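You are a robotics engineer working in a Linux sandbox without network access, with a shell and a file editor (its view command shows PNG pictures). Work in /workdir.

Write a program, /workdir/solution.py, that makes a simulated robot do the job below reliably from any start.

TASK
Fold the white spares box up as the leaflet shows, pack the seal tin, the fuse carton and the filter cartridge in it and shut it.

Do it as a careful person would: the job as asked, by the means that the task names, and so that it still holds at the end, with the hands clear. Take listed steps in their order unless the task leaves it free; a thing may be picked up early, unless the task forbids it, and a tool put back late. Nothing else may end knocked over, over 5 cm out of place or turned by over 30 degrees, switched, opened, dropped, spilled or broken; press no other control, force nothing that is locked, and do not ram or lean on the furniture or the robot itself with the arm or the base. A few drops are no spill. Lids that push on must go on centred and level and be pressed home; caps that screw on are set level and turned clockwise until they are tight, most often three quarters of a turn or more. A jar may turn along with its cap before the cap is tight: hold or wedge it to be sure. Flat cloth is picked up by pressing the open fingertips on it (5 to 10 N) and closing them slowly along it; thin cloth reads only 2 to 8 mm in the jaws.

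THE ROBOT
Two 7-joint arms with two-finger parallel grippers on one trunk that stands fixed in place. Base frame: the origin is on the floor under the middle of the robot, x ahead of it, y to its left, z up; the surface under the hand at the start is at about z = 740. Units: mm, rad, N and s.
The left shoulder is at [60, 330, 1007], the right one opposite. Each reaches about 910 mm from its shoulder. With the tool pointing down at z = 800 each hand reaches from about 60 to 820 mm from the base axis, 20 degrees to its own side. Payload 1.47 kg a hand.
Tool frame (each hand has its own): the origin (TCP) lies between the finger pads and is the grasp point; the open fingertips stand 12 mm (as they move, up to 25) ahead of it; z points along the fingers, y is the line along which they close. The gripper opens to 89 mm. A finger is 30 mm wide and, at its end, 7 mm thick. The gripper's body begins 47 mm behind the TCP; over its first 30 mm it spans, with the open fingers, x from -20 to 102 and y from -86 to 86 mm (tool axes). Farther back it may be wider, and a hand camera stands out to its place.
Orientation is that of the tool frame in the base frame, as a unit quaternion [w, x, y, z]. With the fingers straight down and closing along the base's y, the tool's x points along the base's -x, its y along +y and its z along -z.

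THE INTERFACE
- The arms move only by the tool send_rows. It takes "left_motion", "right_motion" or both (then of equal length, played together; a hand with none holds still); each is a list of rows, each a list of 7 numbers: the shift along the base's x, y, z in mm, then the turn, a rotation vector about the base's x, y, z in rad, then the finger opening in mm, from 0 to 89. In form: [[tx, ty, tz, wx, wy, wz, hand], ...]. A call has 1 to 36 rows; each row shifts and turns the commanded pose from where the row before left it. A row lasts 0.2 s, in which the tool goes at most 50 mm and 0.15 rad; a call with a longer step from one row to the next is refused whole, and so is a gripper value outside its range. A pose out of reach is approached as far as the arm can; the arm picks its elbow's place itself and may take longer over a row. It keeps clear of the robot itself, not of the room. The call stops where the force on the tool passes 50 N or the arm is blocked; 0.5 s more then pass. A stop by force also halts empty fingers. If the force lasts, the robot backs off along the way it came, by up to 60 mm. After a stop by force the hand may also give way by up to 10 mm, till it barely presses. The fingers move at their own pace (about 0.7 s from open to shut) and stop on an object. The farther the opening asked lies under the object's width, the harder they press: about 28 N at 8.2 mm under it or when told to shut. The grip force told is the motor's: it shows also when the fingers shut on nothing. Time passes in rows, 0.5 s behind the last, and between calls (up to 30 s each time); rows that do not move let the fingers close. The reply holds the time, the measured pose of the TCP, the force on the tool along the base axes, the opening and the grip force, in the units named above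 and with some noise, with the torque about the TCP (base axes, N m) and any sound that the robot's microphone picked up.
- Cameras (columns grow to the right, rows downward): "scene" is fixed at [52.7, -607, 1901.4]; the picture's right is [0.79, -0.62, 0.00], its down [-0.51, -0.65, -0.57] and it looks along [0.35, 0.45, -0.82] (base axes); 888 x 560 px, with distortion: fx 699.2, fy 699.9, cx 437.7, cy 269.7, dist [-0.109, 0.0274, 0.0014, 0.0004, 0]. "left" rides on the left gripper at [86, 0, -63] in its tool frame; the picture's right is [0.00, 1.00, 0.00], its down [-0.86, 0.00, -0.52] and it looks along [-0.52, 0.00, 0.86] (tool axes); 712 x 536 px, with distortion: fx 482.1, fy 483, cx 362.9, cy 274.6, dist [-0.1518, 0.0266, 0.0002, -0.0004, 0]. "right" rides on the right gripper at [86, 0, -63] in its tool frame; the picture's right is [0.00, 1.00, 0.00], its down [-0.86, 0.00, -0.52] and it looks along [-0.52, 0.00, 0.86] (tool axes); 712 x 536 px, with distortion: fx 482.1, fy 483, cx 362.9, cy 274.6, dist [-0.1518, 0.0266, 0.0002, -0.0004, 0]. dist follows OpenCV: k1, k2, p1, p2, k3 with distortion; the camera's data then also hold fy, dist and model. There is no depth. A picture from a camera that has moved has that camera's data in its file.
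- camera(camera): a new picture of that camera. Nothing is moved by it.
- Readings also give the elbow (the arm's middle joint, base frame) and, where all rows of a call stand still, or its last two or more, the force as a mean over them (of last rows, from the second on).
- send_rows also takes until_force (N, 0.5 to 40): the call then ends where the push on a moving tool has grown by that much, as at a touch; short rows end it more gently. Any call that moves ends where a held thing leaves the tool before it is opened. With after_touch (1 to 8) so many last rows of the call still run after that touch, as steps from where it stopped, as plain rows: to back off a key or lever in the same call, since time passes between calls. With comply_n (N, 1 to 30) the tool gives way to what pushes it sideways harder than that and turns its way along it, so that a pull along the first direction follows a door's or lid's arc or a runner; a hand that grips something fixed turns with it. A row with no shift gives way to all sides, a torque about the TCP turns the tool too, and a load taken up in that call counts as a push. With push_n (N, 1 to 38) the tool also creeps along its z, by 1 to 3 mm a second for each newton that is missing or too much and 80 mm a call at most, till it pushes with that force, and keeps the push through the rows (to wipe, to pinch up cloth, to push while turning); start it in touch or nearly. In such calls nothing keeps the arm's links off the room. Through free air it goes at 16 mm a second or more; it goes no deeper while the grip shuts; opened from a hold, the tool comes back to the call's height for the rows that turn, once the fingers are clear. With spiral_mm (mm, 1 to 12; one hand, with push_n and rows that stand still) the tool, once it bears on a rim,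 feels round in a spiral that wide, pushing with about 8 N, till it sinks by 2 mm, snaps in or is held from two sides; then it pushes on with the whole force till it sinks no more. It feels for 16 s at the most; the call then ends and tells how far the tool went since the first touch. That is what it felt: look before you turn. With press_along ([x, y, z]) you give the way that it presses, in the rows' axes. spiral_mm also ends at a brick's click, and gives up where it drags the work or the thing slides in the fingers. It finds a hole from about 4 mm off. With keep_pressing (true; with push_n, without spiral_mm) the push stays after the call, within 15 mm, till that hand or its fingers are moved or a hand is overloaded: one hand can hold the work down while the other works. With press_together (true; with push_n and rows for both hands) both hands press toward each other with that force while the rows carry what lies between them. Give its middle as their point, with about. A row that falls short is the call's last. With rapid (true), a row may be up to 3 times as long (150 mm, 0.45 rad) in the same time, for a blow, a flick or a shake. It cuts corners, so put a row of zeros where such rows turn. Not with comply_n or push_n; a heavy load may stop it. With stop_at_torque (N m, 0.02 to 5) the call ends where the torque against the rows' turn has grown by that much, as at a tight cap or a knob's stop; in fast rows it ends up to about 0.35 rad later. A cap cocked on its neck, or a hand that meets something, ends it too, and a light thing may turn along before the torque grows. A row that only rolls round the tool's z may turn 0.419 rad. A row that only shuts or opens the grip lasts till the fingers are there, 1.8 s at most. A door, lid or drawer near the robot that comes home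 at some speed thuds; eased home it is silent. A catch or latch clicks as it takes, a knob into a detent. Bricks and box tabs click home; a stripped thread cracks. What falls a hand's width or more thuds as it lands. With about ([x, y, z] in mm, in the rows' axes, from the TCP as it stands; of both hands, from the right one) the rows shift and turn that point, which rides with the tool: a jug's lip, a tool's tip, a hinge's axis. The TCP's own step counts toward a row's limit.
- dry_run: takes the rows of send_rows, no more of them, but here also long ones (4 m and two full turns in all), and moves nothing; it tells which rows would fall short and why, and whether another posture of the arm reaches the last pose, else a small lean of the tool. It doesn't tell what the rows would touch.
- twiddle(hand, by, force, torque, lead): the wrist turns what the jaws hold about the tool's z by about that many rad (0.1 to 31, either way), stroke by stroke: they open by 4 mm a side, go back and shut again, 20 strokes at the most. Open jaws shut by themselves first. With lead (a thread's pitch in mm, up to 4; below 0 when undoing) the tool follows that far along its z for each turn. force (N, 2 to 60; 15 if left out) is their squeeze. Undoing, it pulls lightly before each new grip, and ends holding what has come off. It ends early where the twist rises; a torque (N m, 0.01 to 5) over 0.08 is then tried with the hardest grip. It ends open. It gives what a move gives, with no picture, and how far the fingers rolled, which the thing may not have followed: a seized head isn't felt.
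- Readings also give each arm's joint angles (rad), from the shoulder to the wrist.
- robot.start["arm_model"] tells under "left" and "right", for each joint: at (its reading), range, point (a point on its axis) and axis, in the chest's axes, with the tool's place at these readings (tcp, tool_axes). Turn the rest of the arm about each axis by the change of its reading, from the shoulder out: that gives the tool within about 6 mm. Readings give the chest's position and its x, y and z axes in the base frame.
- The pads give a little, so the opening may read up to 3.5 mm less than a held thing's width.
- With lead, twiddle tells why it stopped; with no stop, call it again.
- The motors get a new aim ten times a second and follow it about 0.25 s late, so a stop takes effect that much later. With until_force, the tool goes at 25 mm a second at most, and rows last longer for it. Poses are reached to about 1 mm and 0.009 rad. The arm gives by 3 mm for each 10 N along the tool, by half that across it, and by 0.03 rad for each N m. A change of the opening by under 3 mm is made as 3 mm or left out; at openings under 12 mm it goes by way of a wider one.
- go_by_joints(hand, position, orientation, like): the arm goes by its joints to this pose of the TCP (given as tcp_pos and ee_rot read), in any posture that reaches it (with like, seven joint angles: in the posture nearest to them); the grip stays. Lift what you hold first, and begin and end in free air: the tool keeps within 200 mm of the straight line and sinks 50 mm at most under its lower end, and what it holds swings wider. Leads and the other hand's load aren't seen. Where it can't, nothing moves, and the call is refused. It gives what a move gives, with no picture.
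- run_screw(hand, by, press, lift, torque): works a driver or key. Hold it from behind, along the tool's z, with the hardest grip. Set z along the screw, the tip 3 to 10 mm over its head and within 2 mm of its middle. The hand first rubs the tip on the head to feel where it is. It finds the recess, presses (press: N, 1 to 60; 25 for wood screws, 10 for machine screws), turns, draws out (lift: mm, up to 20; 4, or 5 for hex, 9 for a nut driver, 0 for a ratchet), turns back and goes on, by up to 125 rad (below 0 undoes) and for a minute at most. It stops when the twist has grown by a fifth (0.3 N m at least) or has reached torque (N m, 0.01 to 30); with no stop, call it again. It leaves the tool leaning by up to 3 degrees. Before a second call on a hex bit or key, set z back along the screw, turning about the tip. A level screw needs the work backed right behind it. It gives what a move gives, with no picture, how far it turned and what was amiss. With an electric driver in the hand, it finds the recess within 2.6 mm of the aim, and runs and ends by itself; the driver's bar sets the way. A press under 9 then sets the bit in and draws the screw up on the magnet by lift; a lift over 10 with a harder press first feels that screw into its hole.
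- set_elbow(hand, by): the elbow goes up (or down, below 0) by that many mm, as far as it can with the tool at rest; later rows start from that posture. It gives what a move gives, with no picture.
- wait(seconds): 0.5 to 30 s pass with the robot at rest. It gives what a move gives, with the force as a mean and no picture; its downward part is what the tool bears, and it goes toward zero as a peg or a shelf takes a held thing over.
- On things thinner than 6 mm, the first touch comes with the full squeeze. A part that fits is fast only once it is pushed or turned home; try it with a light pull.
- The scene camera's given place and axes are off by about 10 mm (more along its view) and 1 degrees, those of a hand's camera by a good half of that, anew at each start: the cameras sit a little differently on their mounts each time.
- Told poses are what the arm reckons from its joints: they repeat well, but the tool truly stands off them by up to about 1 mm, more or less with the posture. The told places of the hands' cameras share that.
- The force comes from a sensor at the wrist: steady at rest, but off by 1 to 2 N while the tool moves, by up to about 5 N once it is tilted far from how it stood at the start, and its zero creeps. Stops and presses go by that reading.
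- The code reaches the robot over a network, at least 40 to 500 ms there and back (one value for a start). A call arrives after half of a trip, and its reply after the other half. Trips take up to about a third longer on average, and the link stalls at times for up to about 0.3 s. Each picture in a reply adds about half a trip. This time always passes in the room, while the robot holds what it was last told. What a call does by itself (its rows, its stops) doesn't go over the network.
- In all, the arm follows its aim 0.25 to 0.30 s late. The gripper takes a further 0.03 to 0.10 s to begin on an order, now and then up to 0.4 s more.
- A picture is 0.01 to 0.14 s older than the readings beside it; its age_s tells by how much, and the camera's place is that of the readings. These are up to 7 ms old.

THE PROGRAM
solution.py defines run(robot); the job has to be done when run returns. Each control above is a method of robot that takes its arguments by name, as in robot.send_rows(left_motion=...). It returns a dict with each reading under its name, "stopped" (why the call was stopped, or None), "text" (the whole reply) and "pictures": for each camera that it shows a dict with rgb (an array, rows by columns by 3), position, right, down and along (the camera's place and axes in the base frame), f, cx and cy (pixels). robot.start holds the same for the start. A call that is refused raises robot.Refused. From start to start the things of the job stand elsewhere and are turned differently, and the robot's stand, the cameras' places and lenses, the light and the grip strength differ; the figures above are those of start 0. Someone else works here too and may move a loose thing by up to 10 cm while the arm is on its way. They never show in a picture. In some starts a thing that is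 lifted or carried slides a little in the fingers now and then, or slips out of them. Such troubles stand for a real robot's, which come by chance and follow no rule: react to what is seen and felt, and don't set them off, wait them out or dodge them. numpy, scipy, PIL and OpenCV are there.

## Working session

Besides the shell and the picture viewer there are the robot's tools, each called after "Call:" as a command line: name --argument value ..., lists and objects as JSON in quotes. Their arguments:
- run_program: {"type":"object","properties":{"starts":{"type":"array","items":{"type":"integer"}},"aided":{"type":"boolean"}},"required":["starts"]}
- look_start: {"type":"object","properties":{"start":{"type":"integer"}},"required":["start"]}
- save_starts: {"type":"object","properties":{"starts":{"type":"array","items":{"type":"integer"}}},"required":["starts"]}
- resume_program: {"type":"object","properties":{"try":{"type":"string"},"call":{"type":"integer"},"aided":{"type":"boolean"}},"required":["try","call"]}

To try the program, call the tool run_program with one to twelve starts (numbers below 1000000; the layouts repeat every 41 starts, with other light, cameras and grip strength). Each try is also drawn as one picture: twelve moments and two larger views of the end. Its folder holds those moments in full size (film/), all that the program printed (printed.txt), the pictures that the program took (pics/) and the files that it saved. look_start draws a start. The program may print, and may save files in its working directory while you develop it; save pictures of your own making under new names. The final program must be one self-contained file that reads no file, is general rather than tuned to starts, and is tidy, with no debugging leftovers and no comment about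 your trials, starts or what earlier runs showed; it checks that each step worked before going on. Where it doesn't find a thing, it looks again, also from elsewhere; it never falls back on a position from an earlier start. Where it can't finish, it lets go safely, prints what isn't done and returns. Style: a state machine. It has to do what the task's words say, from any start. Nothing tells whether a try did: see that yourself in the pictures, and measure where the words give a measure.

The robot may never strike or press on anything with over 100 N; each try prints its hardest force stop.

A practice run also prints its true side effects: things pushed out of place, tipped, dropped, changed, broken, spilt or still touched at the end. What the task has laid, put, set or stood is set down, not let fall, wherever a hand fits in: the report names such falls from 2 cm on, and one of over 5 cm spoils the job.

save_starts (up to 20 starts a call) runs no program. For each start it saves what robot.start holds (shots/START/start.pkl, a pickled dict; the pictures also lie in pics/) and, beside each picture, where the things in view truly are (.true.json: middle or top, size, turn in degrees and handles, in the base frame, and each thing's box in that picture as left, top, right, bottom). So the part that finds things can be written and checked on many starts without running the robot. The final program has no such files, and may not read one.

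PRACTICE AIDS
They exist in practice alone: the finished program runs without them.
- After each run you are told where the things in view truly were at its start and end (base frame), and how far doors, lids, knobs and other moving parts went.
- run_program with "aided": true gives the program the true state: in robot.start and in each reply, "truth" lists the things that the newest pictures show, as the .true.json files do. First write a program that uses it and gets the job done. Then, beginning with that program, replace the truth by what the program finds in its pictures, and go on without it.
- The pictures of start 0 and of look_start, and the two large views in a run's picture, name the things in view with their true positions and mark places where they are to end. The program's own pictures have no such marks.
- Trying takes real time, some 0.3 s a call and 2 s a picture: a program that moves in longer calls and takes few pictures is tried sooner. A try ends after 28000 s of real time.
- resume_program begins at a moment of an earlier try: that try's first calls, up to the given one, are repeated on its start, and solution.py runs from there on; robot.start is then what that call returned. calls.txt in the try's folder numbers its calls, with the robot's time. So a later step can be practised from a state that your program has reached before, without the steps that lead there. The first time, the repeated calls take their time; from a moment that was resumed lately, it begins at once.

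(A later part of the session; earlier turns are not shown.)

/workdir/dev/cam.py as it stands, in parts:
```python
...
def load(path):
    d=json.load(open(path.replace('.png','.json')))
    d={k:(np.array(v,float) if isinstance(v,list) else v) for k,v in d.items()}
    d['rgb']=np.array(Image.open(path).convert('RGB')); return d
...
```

```bash
cd /workdir; head -4 runs/044_start0/printed.txt | cut -c1-220
```

```text
hold #6 t438 |r e=0.0,0.0,0.0 f=0.4,0.0,18.0 w=41.0 | FW=90 IW=94 LFE=90 LS=89 lid=5 LF=49 RFE=90 RLW=91 RS=89 WT=85 @451,20,90
MARK 6
under #7 t440 |l e=0.6,-0.3,0.2 f=1.4,-1.8,1.5 w=0.0 |r e=0.0,0.0,-0.1 f=-0.3,0.1,19.7 w=41.0 | LLW=90 lid=9 LF=53 WT=86
lid90 #8 t444 |l e=-0.1,0.3,1.0 f=-0.2,-0.4,0.3 w=0.0 |r e=-0.5,0.3,-0.1 f=-0.1,0.2,19.7 w=41.0 | lid=38 LF=49 @452,20,90 TILT1
```

View /workdir/runs/044_start0/film.png

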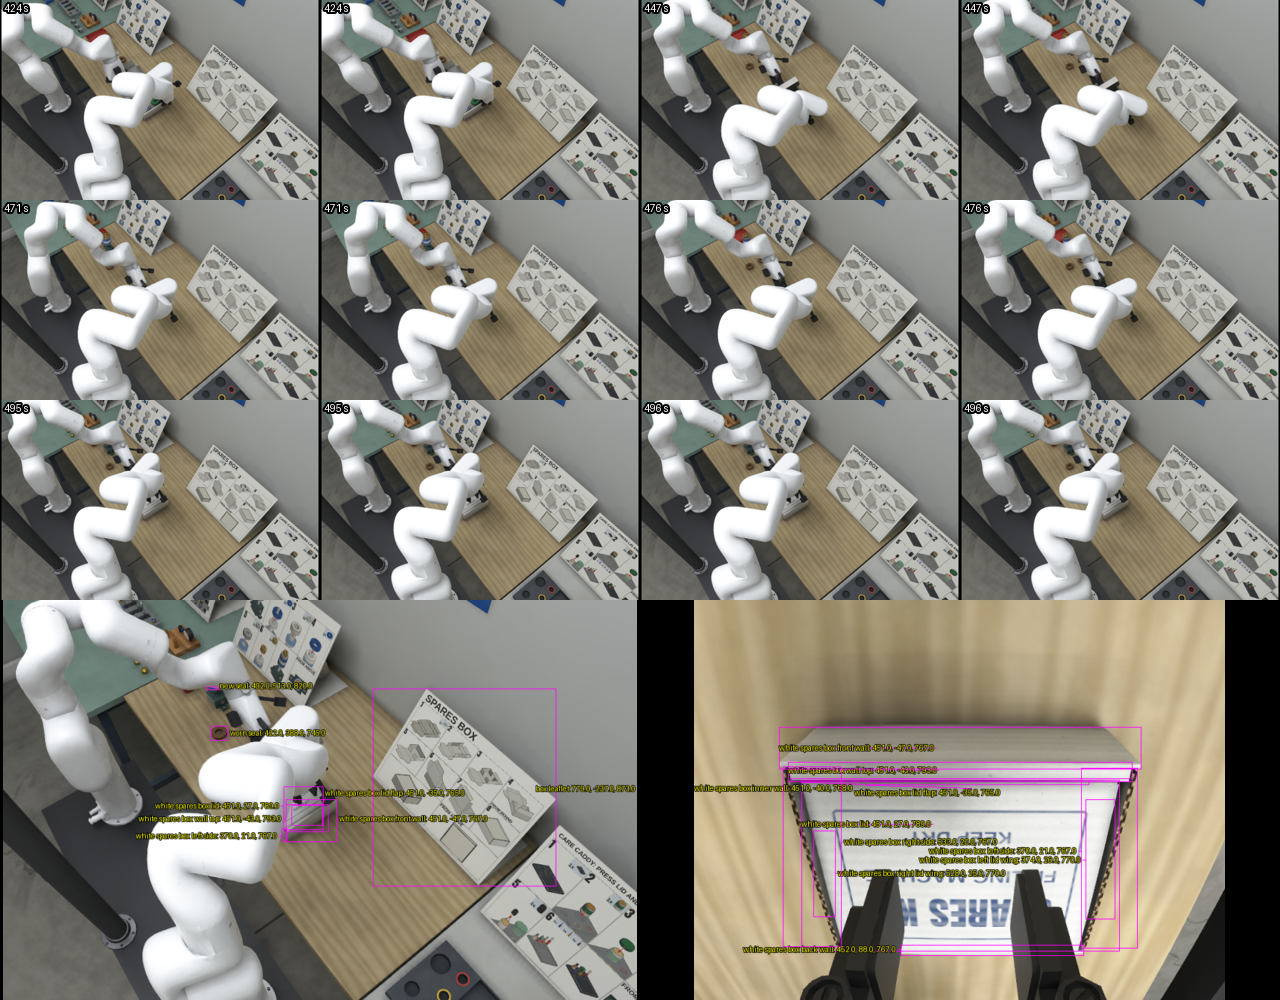

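View /workdir/tmp/layouts.png

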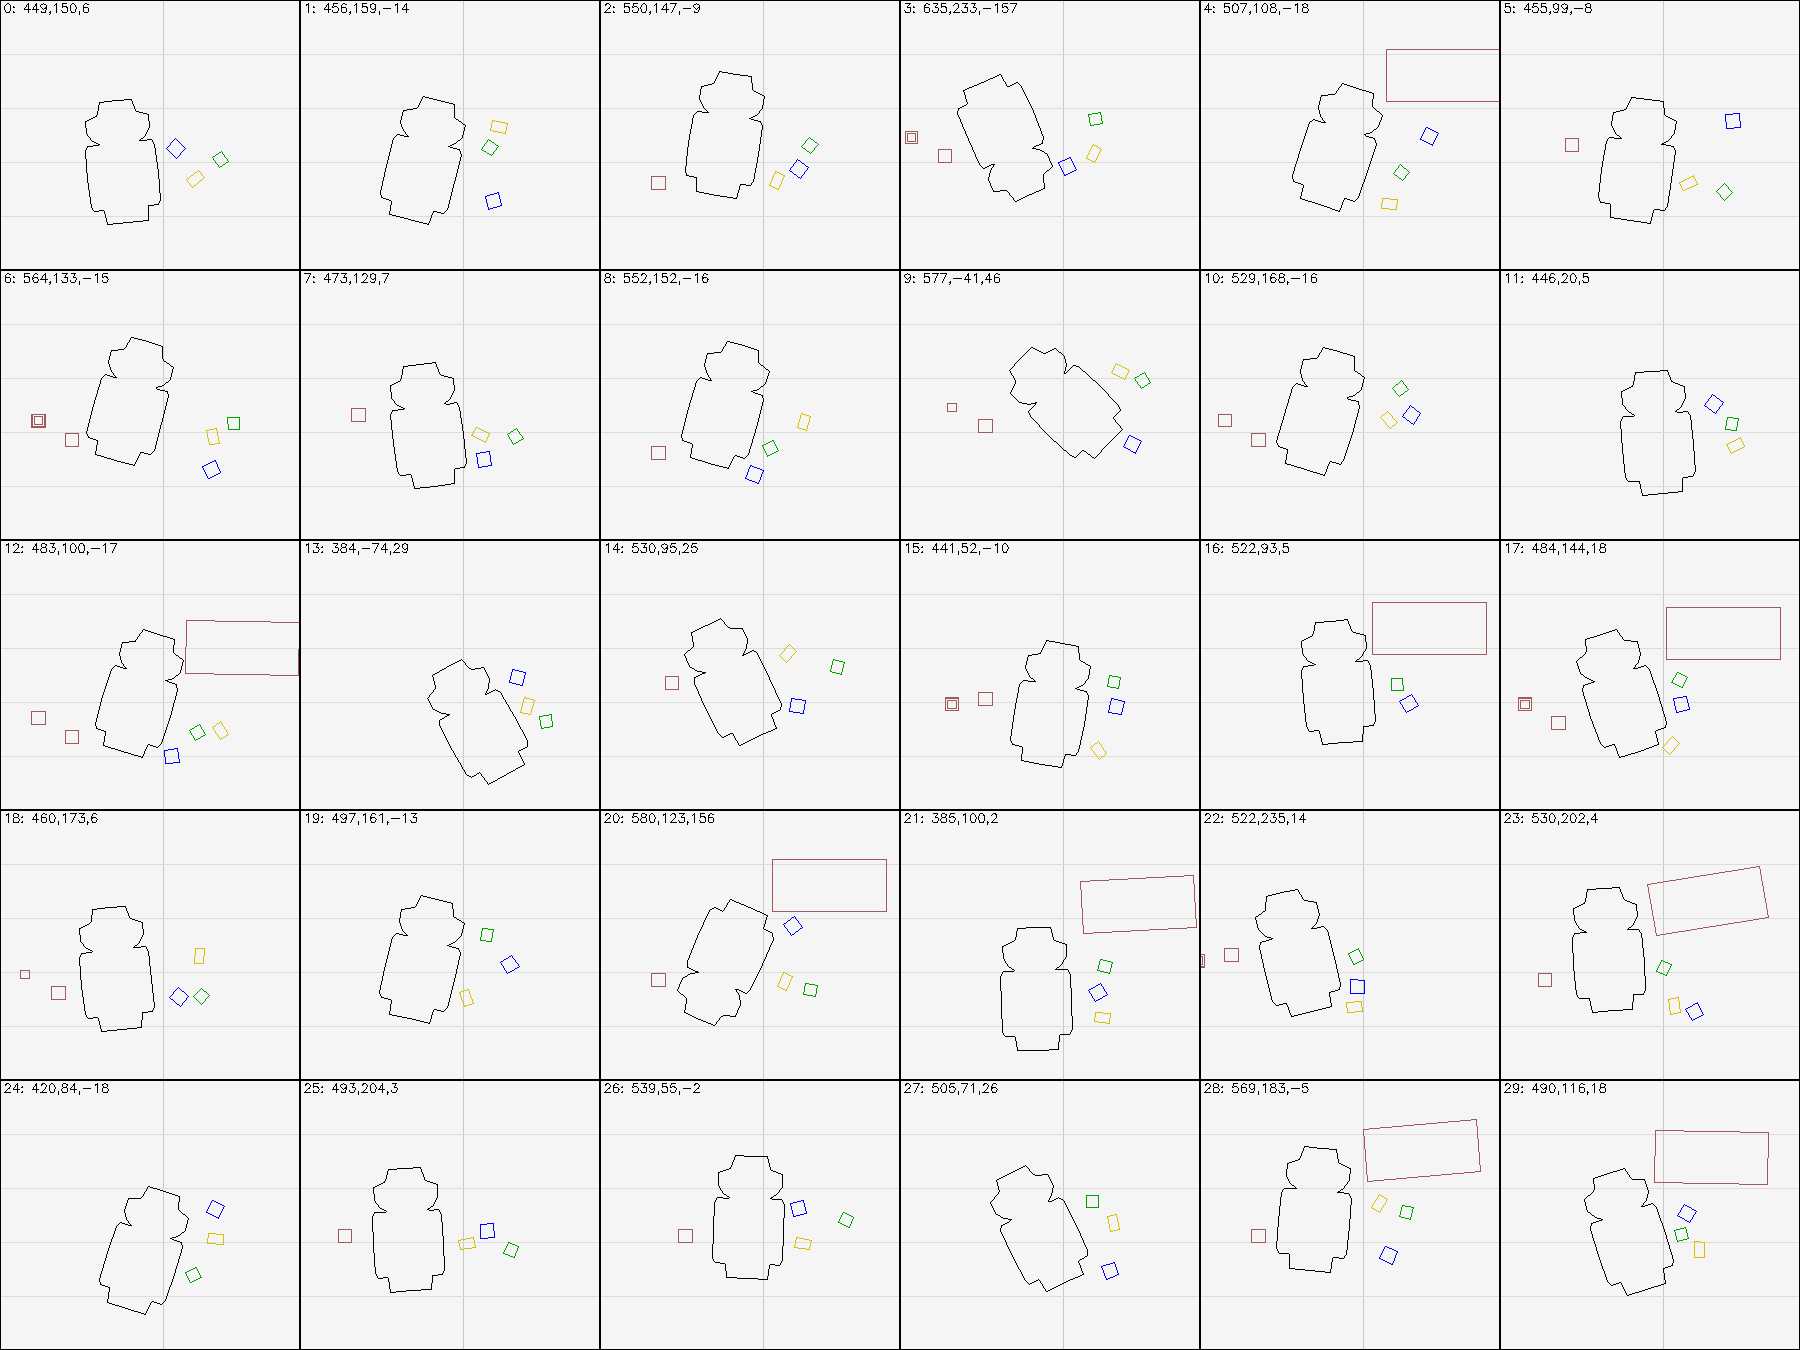

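View /workdir/tmp/scenes0.png

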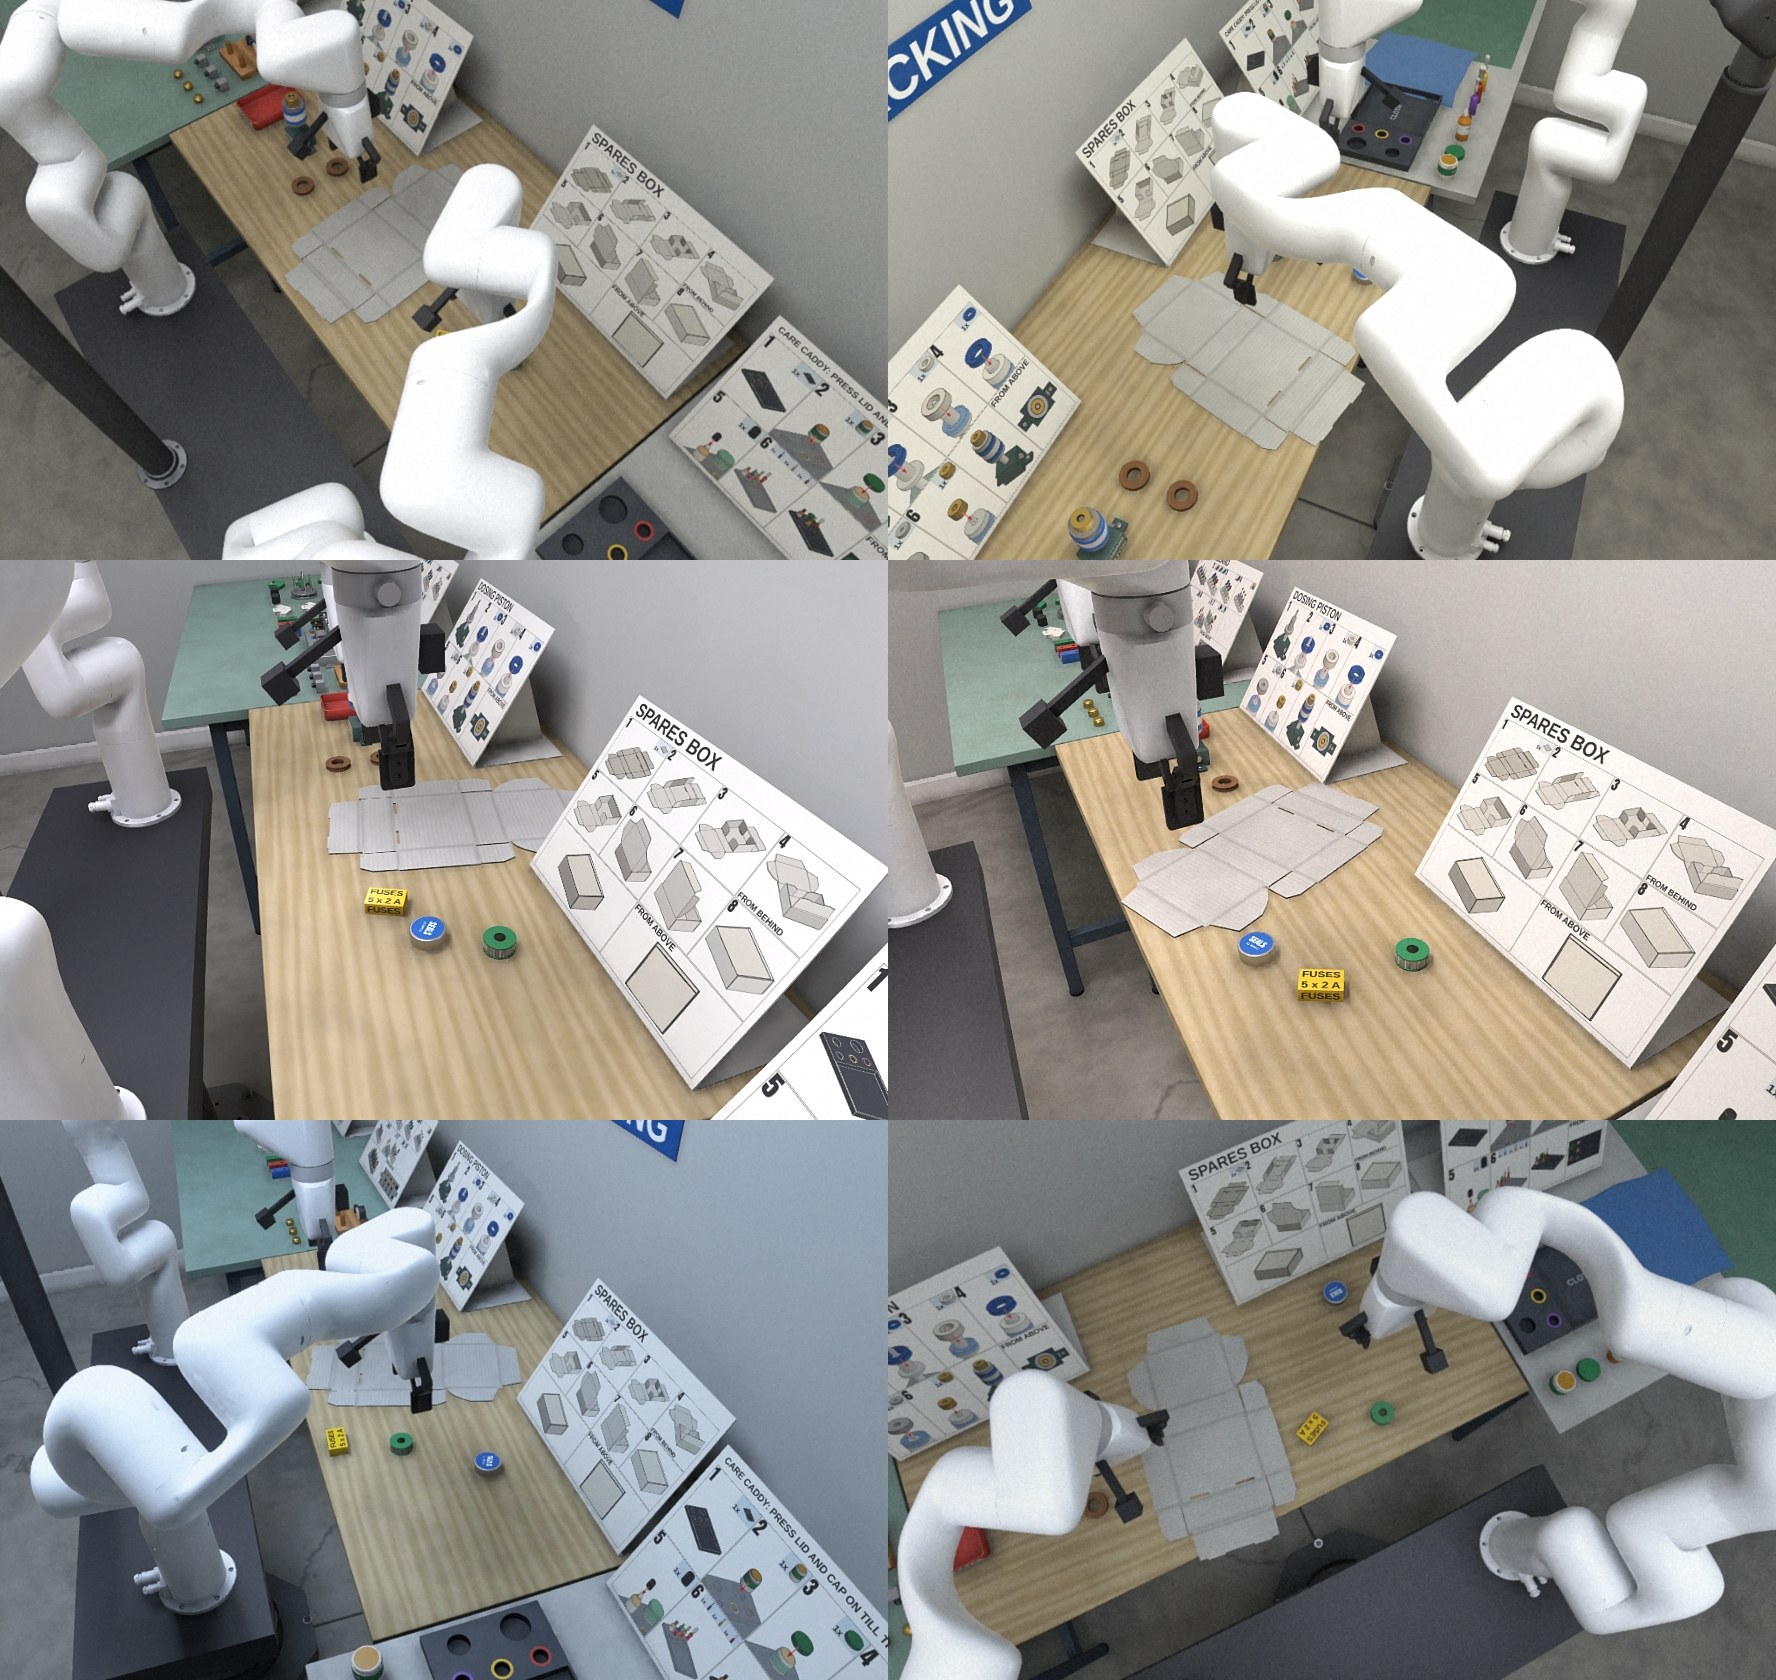

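View /workdir/tmp/scenes12.png

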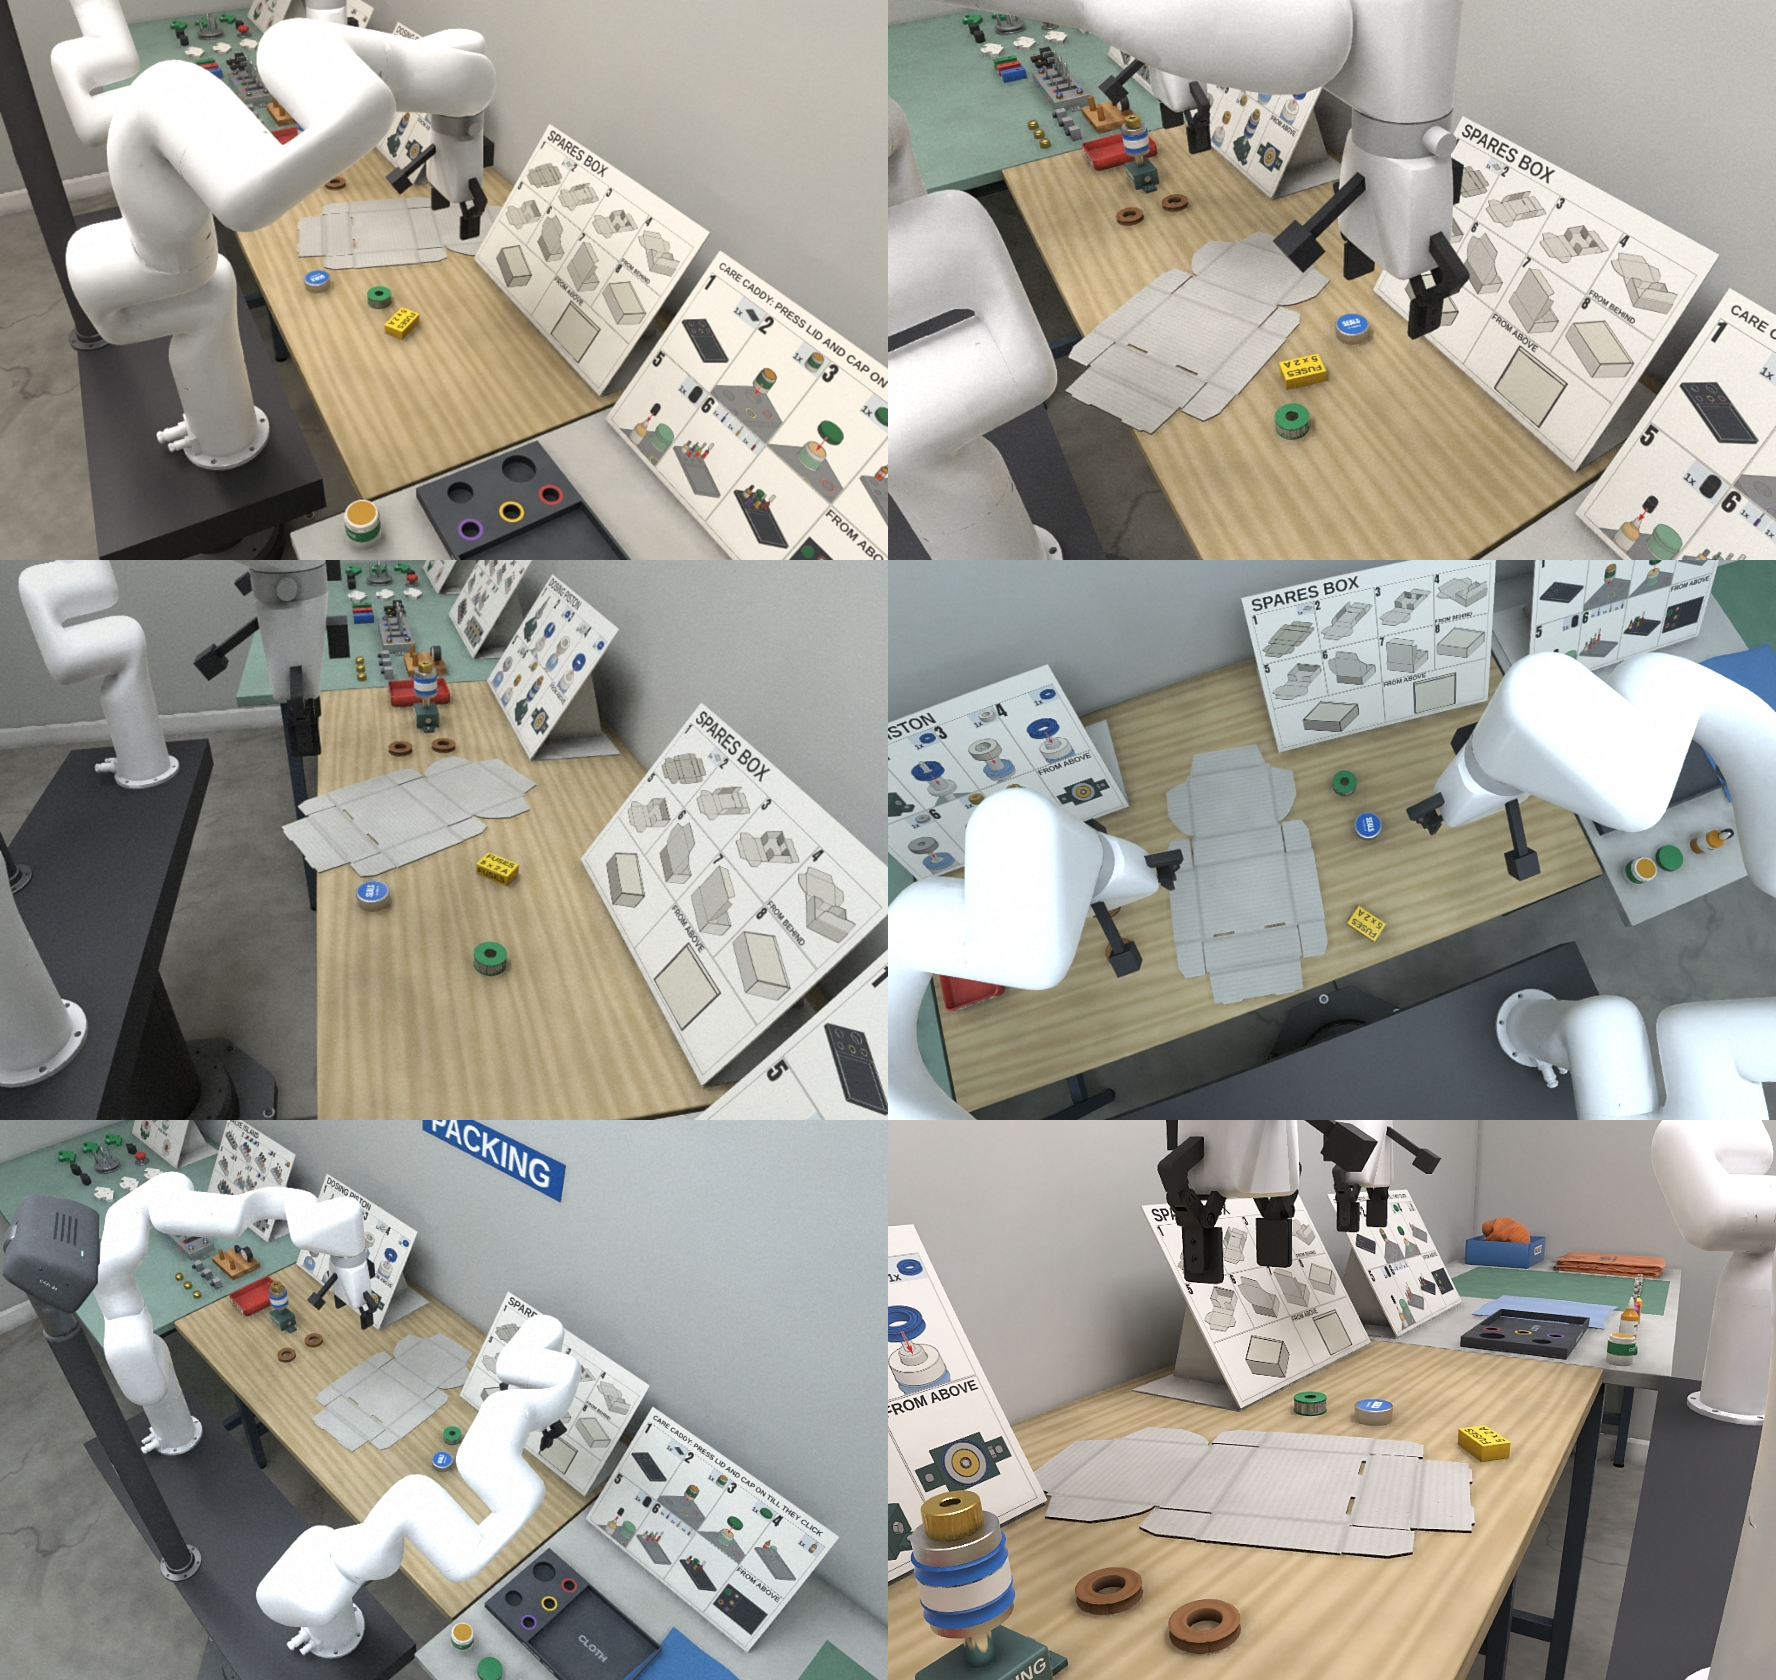

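```bash
cd /workdir; python - <<'E'
import json,glob,pickle,numpy as np
for s in range(30):
    T={}
    for f in glob.glob(f'shots/{s}/pics/*.true.json'):
        for t in json.load(open(f))['things']: T[t['name']]=t
    st=pickle.load(open(f'shots/{s}/start.pkl','rb'))
    b=T['white spares box']
    o=[ (n,[int(v) for v in t['centre']],[int(v) for v in t.get('size',[])]) for n,t in T.items() if not n.startswith('white') and n not in('seal tin','fuse carton','filter cartridge') and t.get('centre')]
    print(s,[int(v) for v in b['centre']],int(b['yaw']+90),'L',[int(v) for v in st['left_tcp_pos']],'R',[int(v) for v in st['right_tcp_pos']],o if s<12 else [(n,c) for n,c,_ in o])
E
```

```text
0 [449, 150, 741] 6 L [435, 156, 1021] R [402, -227, 1044] []
1 [456, 159, 741] -14 L [413, 209, 1081] R [434, -160, 1063] []
2 [550, 147, 741] -9 L [440, 141, 1003] R [421, -192, 1061] [('worn seal', [422, 388, 745], [50, 48, 11])]
3 [635, 233, 741] 203 L [389, 250, 1065] R [372, -122, 1075] [('worn seal', [522, 438, 745], [50, 48, 11]), ('knurled piston nut', [592, 563, 872], [30, 29, 16]), ('follower plate', [592, 563, 858], [46, 44, 11])]
4 [507, 108, 741] -18 L [383, 79, 1063] R [445, -277, 1007] [('box leaflet', [821, -294, 873], [420, 193, 265])]
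5 [455, 99, 741] -8 L [462, 175, 1024] R [460, -244, 1034] [('worn seal', [562, 338, 745], [50, 48, 11])]
6 [564, 133, 741] -15 L [425, 180, 1082] R [421, -190, 1058] [('knurled piston nut', [542, 463, 872], [30, 29, 16]), ('worn seal', [472, 338, 745], [50, 48, 11]), ('follower plate', [542, 463, 858], [46, 44, 11]), ('new seal', [542, 463, 847], [50, 48, 11])]
7 [473, 129, 741] 7 L [541, 202, 982] R [442, -134, 1018] [('worn seal', [562, 388, 745], [50, 48, 11])]
8 [552, 152, 741] -16 L [485, 223, 975] R [436, -156, 1050] [('worn seal', [422, 388, 745], [50, 48, 11])]
9 [577, -41, 741] 46 L [382, 80, 1061] R [380, -263, 1074] [('worn seal', [522, 288, 745], [50, 48, 11]), ('knurled piston nut', [592, 413, 872], [30, 29, 16])]
10 [529, 168, 741] -16 L [418, 197, 1062] R [428, -174, 1075] [('worn seal', [472, 388, 745], [50, 48, 11]), ('follower plate', [542, 513, 858], [46, 44, 11])]
11 [446, 20, 741] 5 L [389, 35, 1081] R [392, -362, 1058] [('grease tub', [332, -620, 764], [44, 44, 48])]
12 [483, 100, 741] -17 L [424, 183, 1049] R [467, -258, 972] [('box leaflet', [700, -293, 873]), ('worn seal', [372, 338, 745]), ('new seal', [442, 463, 847])]
13 [384, -74, 741] 29 L [461, 38, 1005] R [455, -450, 1041] []
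14 [530, 95, 741] 25 L [423, 186, 1049] R [425, -181, 1057] [('worn seal', [572, 338, 745])]
15 [441, 52, 741] -10 L [436, 155, 1047] R [382, -260, 1083] [('knurled piston nut', [492, 413, 872]), ('follower plate', [492, 413, 858]), ('worn seal', [512, 288, 745]), ('new seal', [492, 413, 847]), ('guide ring', [492, 413, 834])]
16 [522, 93, 741] 5 L [481, 119, 1033] R [566, -350, 972] [('box leaflet', [771, -244, 873])]
17 [484, 144, 741] 18 L [467, 258, 982] R [575, -207, 980] [('box leaflet', [754, -222, 873]), ('worn seal', [422, 388, 745]), ('knurled piston nut', [492, 513, 872]), ('follower plate', [492, 513, 858]), ('new seal', [492, 513, 847])]
18 [460, 173, 741] 6 L [410, 214, 1044] R [408, -217, 1081] [('worn seal', [422, 388, 745]), ('knurled piston nut', [492, 513, 872])]
19 [497, 161, 741] -13 L [438, 147, 1041] R [440, -142, 1017] []
20 [580, 123, 741] 156 L [413, 207, 1038] R [582, -262, 1000] [('box leaflet', [821, -244, 873]), ('worn seal', [472, 388, 745])]
21 [385, 100, 741] 2 L [368, 130, 1076] R [530, -250, 983] [('box leaflet', [749, -278, 873])]
22 [522, 235, 741] 14 L [487, 411, 1078] R [459, -56, 1041] [('knurled piston nut', [542, 613, 872]), ('follower plate', [542, 613, 858]), ('new seal', [542, 613, 820]), ('guide ring', [542, 613, 834]), ('worn seal', [562, 488, 745])]
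23 [530, 202, 741] 4 L [397, 237, 1071] R [453, -95, 1021] [('box leaflet', [763, -165, 873]), ('worn seal', [472, 438, 745])]
24 [420, 84, 741] -18 L [453, 92, 1019] R [431, -288, 1035] []
25 [493, 204, 741] 3 L [386, 254, 1053] R [434, -159, 1018] [('worn seal', [522, 438, 745])]
26 [539, 55, 741] -2 L [451, 102, 1014] R [476, -241, 1013] [('worn seal', [522, 288, 745])]
27 [505, 71, 741] 26 L [438, 149, 1069] R [405, -222, 1038] []
28 [569, 183, 741] -5 L [434, 160, 1033] R [521, -234, 980] [('box leaflet', [839, -216, 873]), ('worn seal', [522, 388, 745])]
29 [490, 116, 741] 18 L [482, 205, 976] R [593, -261, 993] [('box leaflet', [812, -177, 873])]
```

```bash
cd /workdir; cat dev/m.py; python dev/m.py tmp/m.png 6 0.42 $(for s in $(seq 0 17); do echo shots/$s/pics/000_left.png shots/$s/pics/000_right.png; done); ls shots/1/pics
```

```text
import sys,glob
from PIL import Image, ImageDraw
# montage: out cols scale files...
out,cols,sc=sys.argv[1],int(sys.argv[2]),float(sys.argv[3]); fs=sys.argv[4:]
ims=[Image.open(f).convert('RGB') for f in fs]
w=int(max(i.width for i in ims)*sc); h=int(max(i.height for i in ims)*sc)
W=Image.new('RGB',(w*cols,h*((len(ims)+cols-1)//cols)))
for k,(i,f) in enumerate(zip(ims,fs)):
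    i=i.resize((int(i.width*sc),int(i.height*sc)),Image.LANCZOS)
    d=ImageDraw.Draw(i); d.rectangle((0,0,130,12),fill='black'); d.text((2,0),f.split('/')[-1],fill='yellow')
    W.paste(i,((k%cols)*w,(k//cols)*h))
W.save(out)
000_left.json
000_left.png
000_left.true.json
000_right.json
000_right.png
000_right.true.json
000_scene.json
000_scene.png
000_scene.true.json
```

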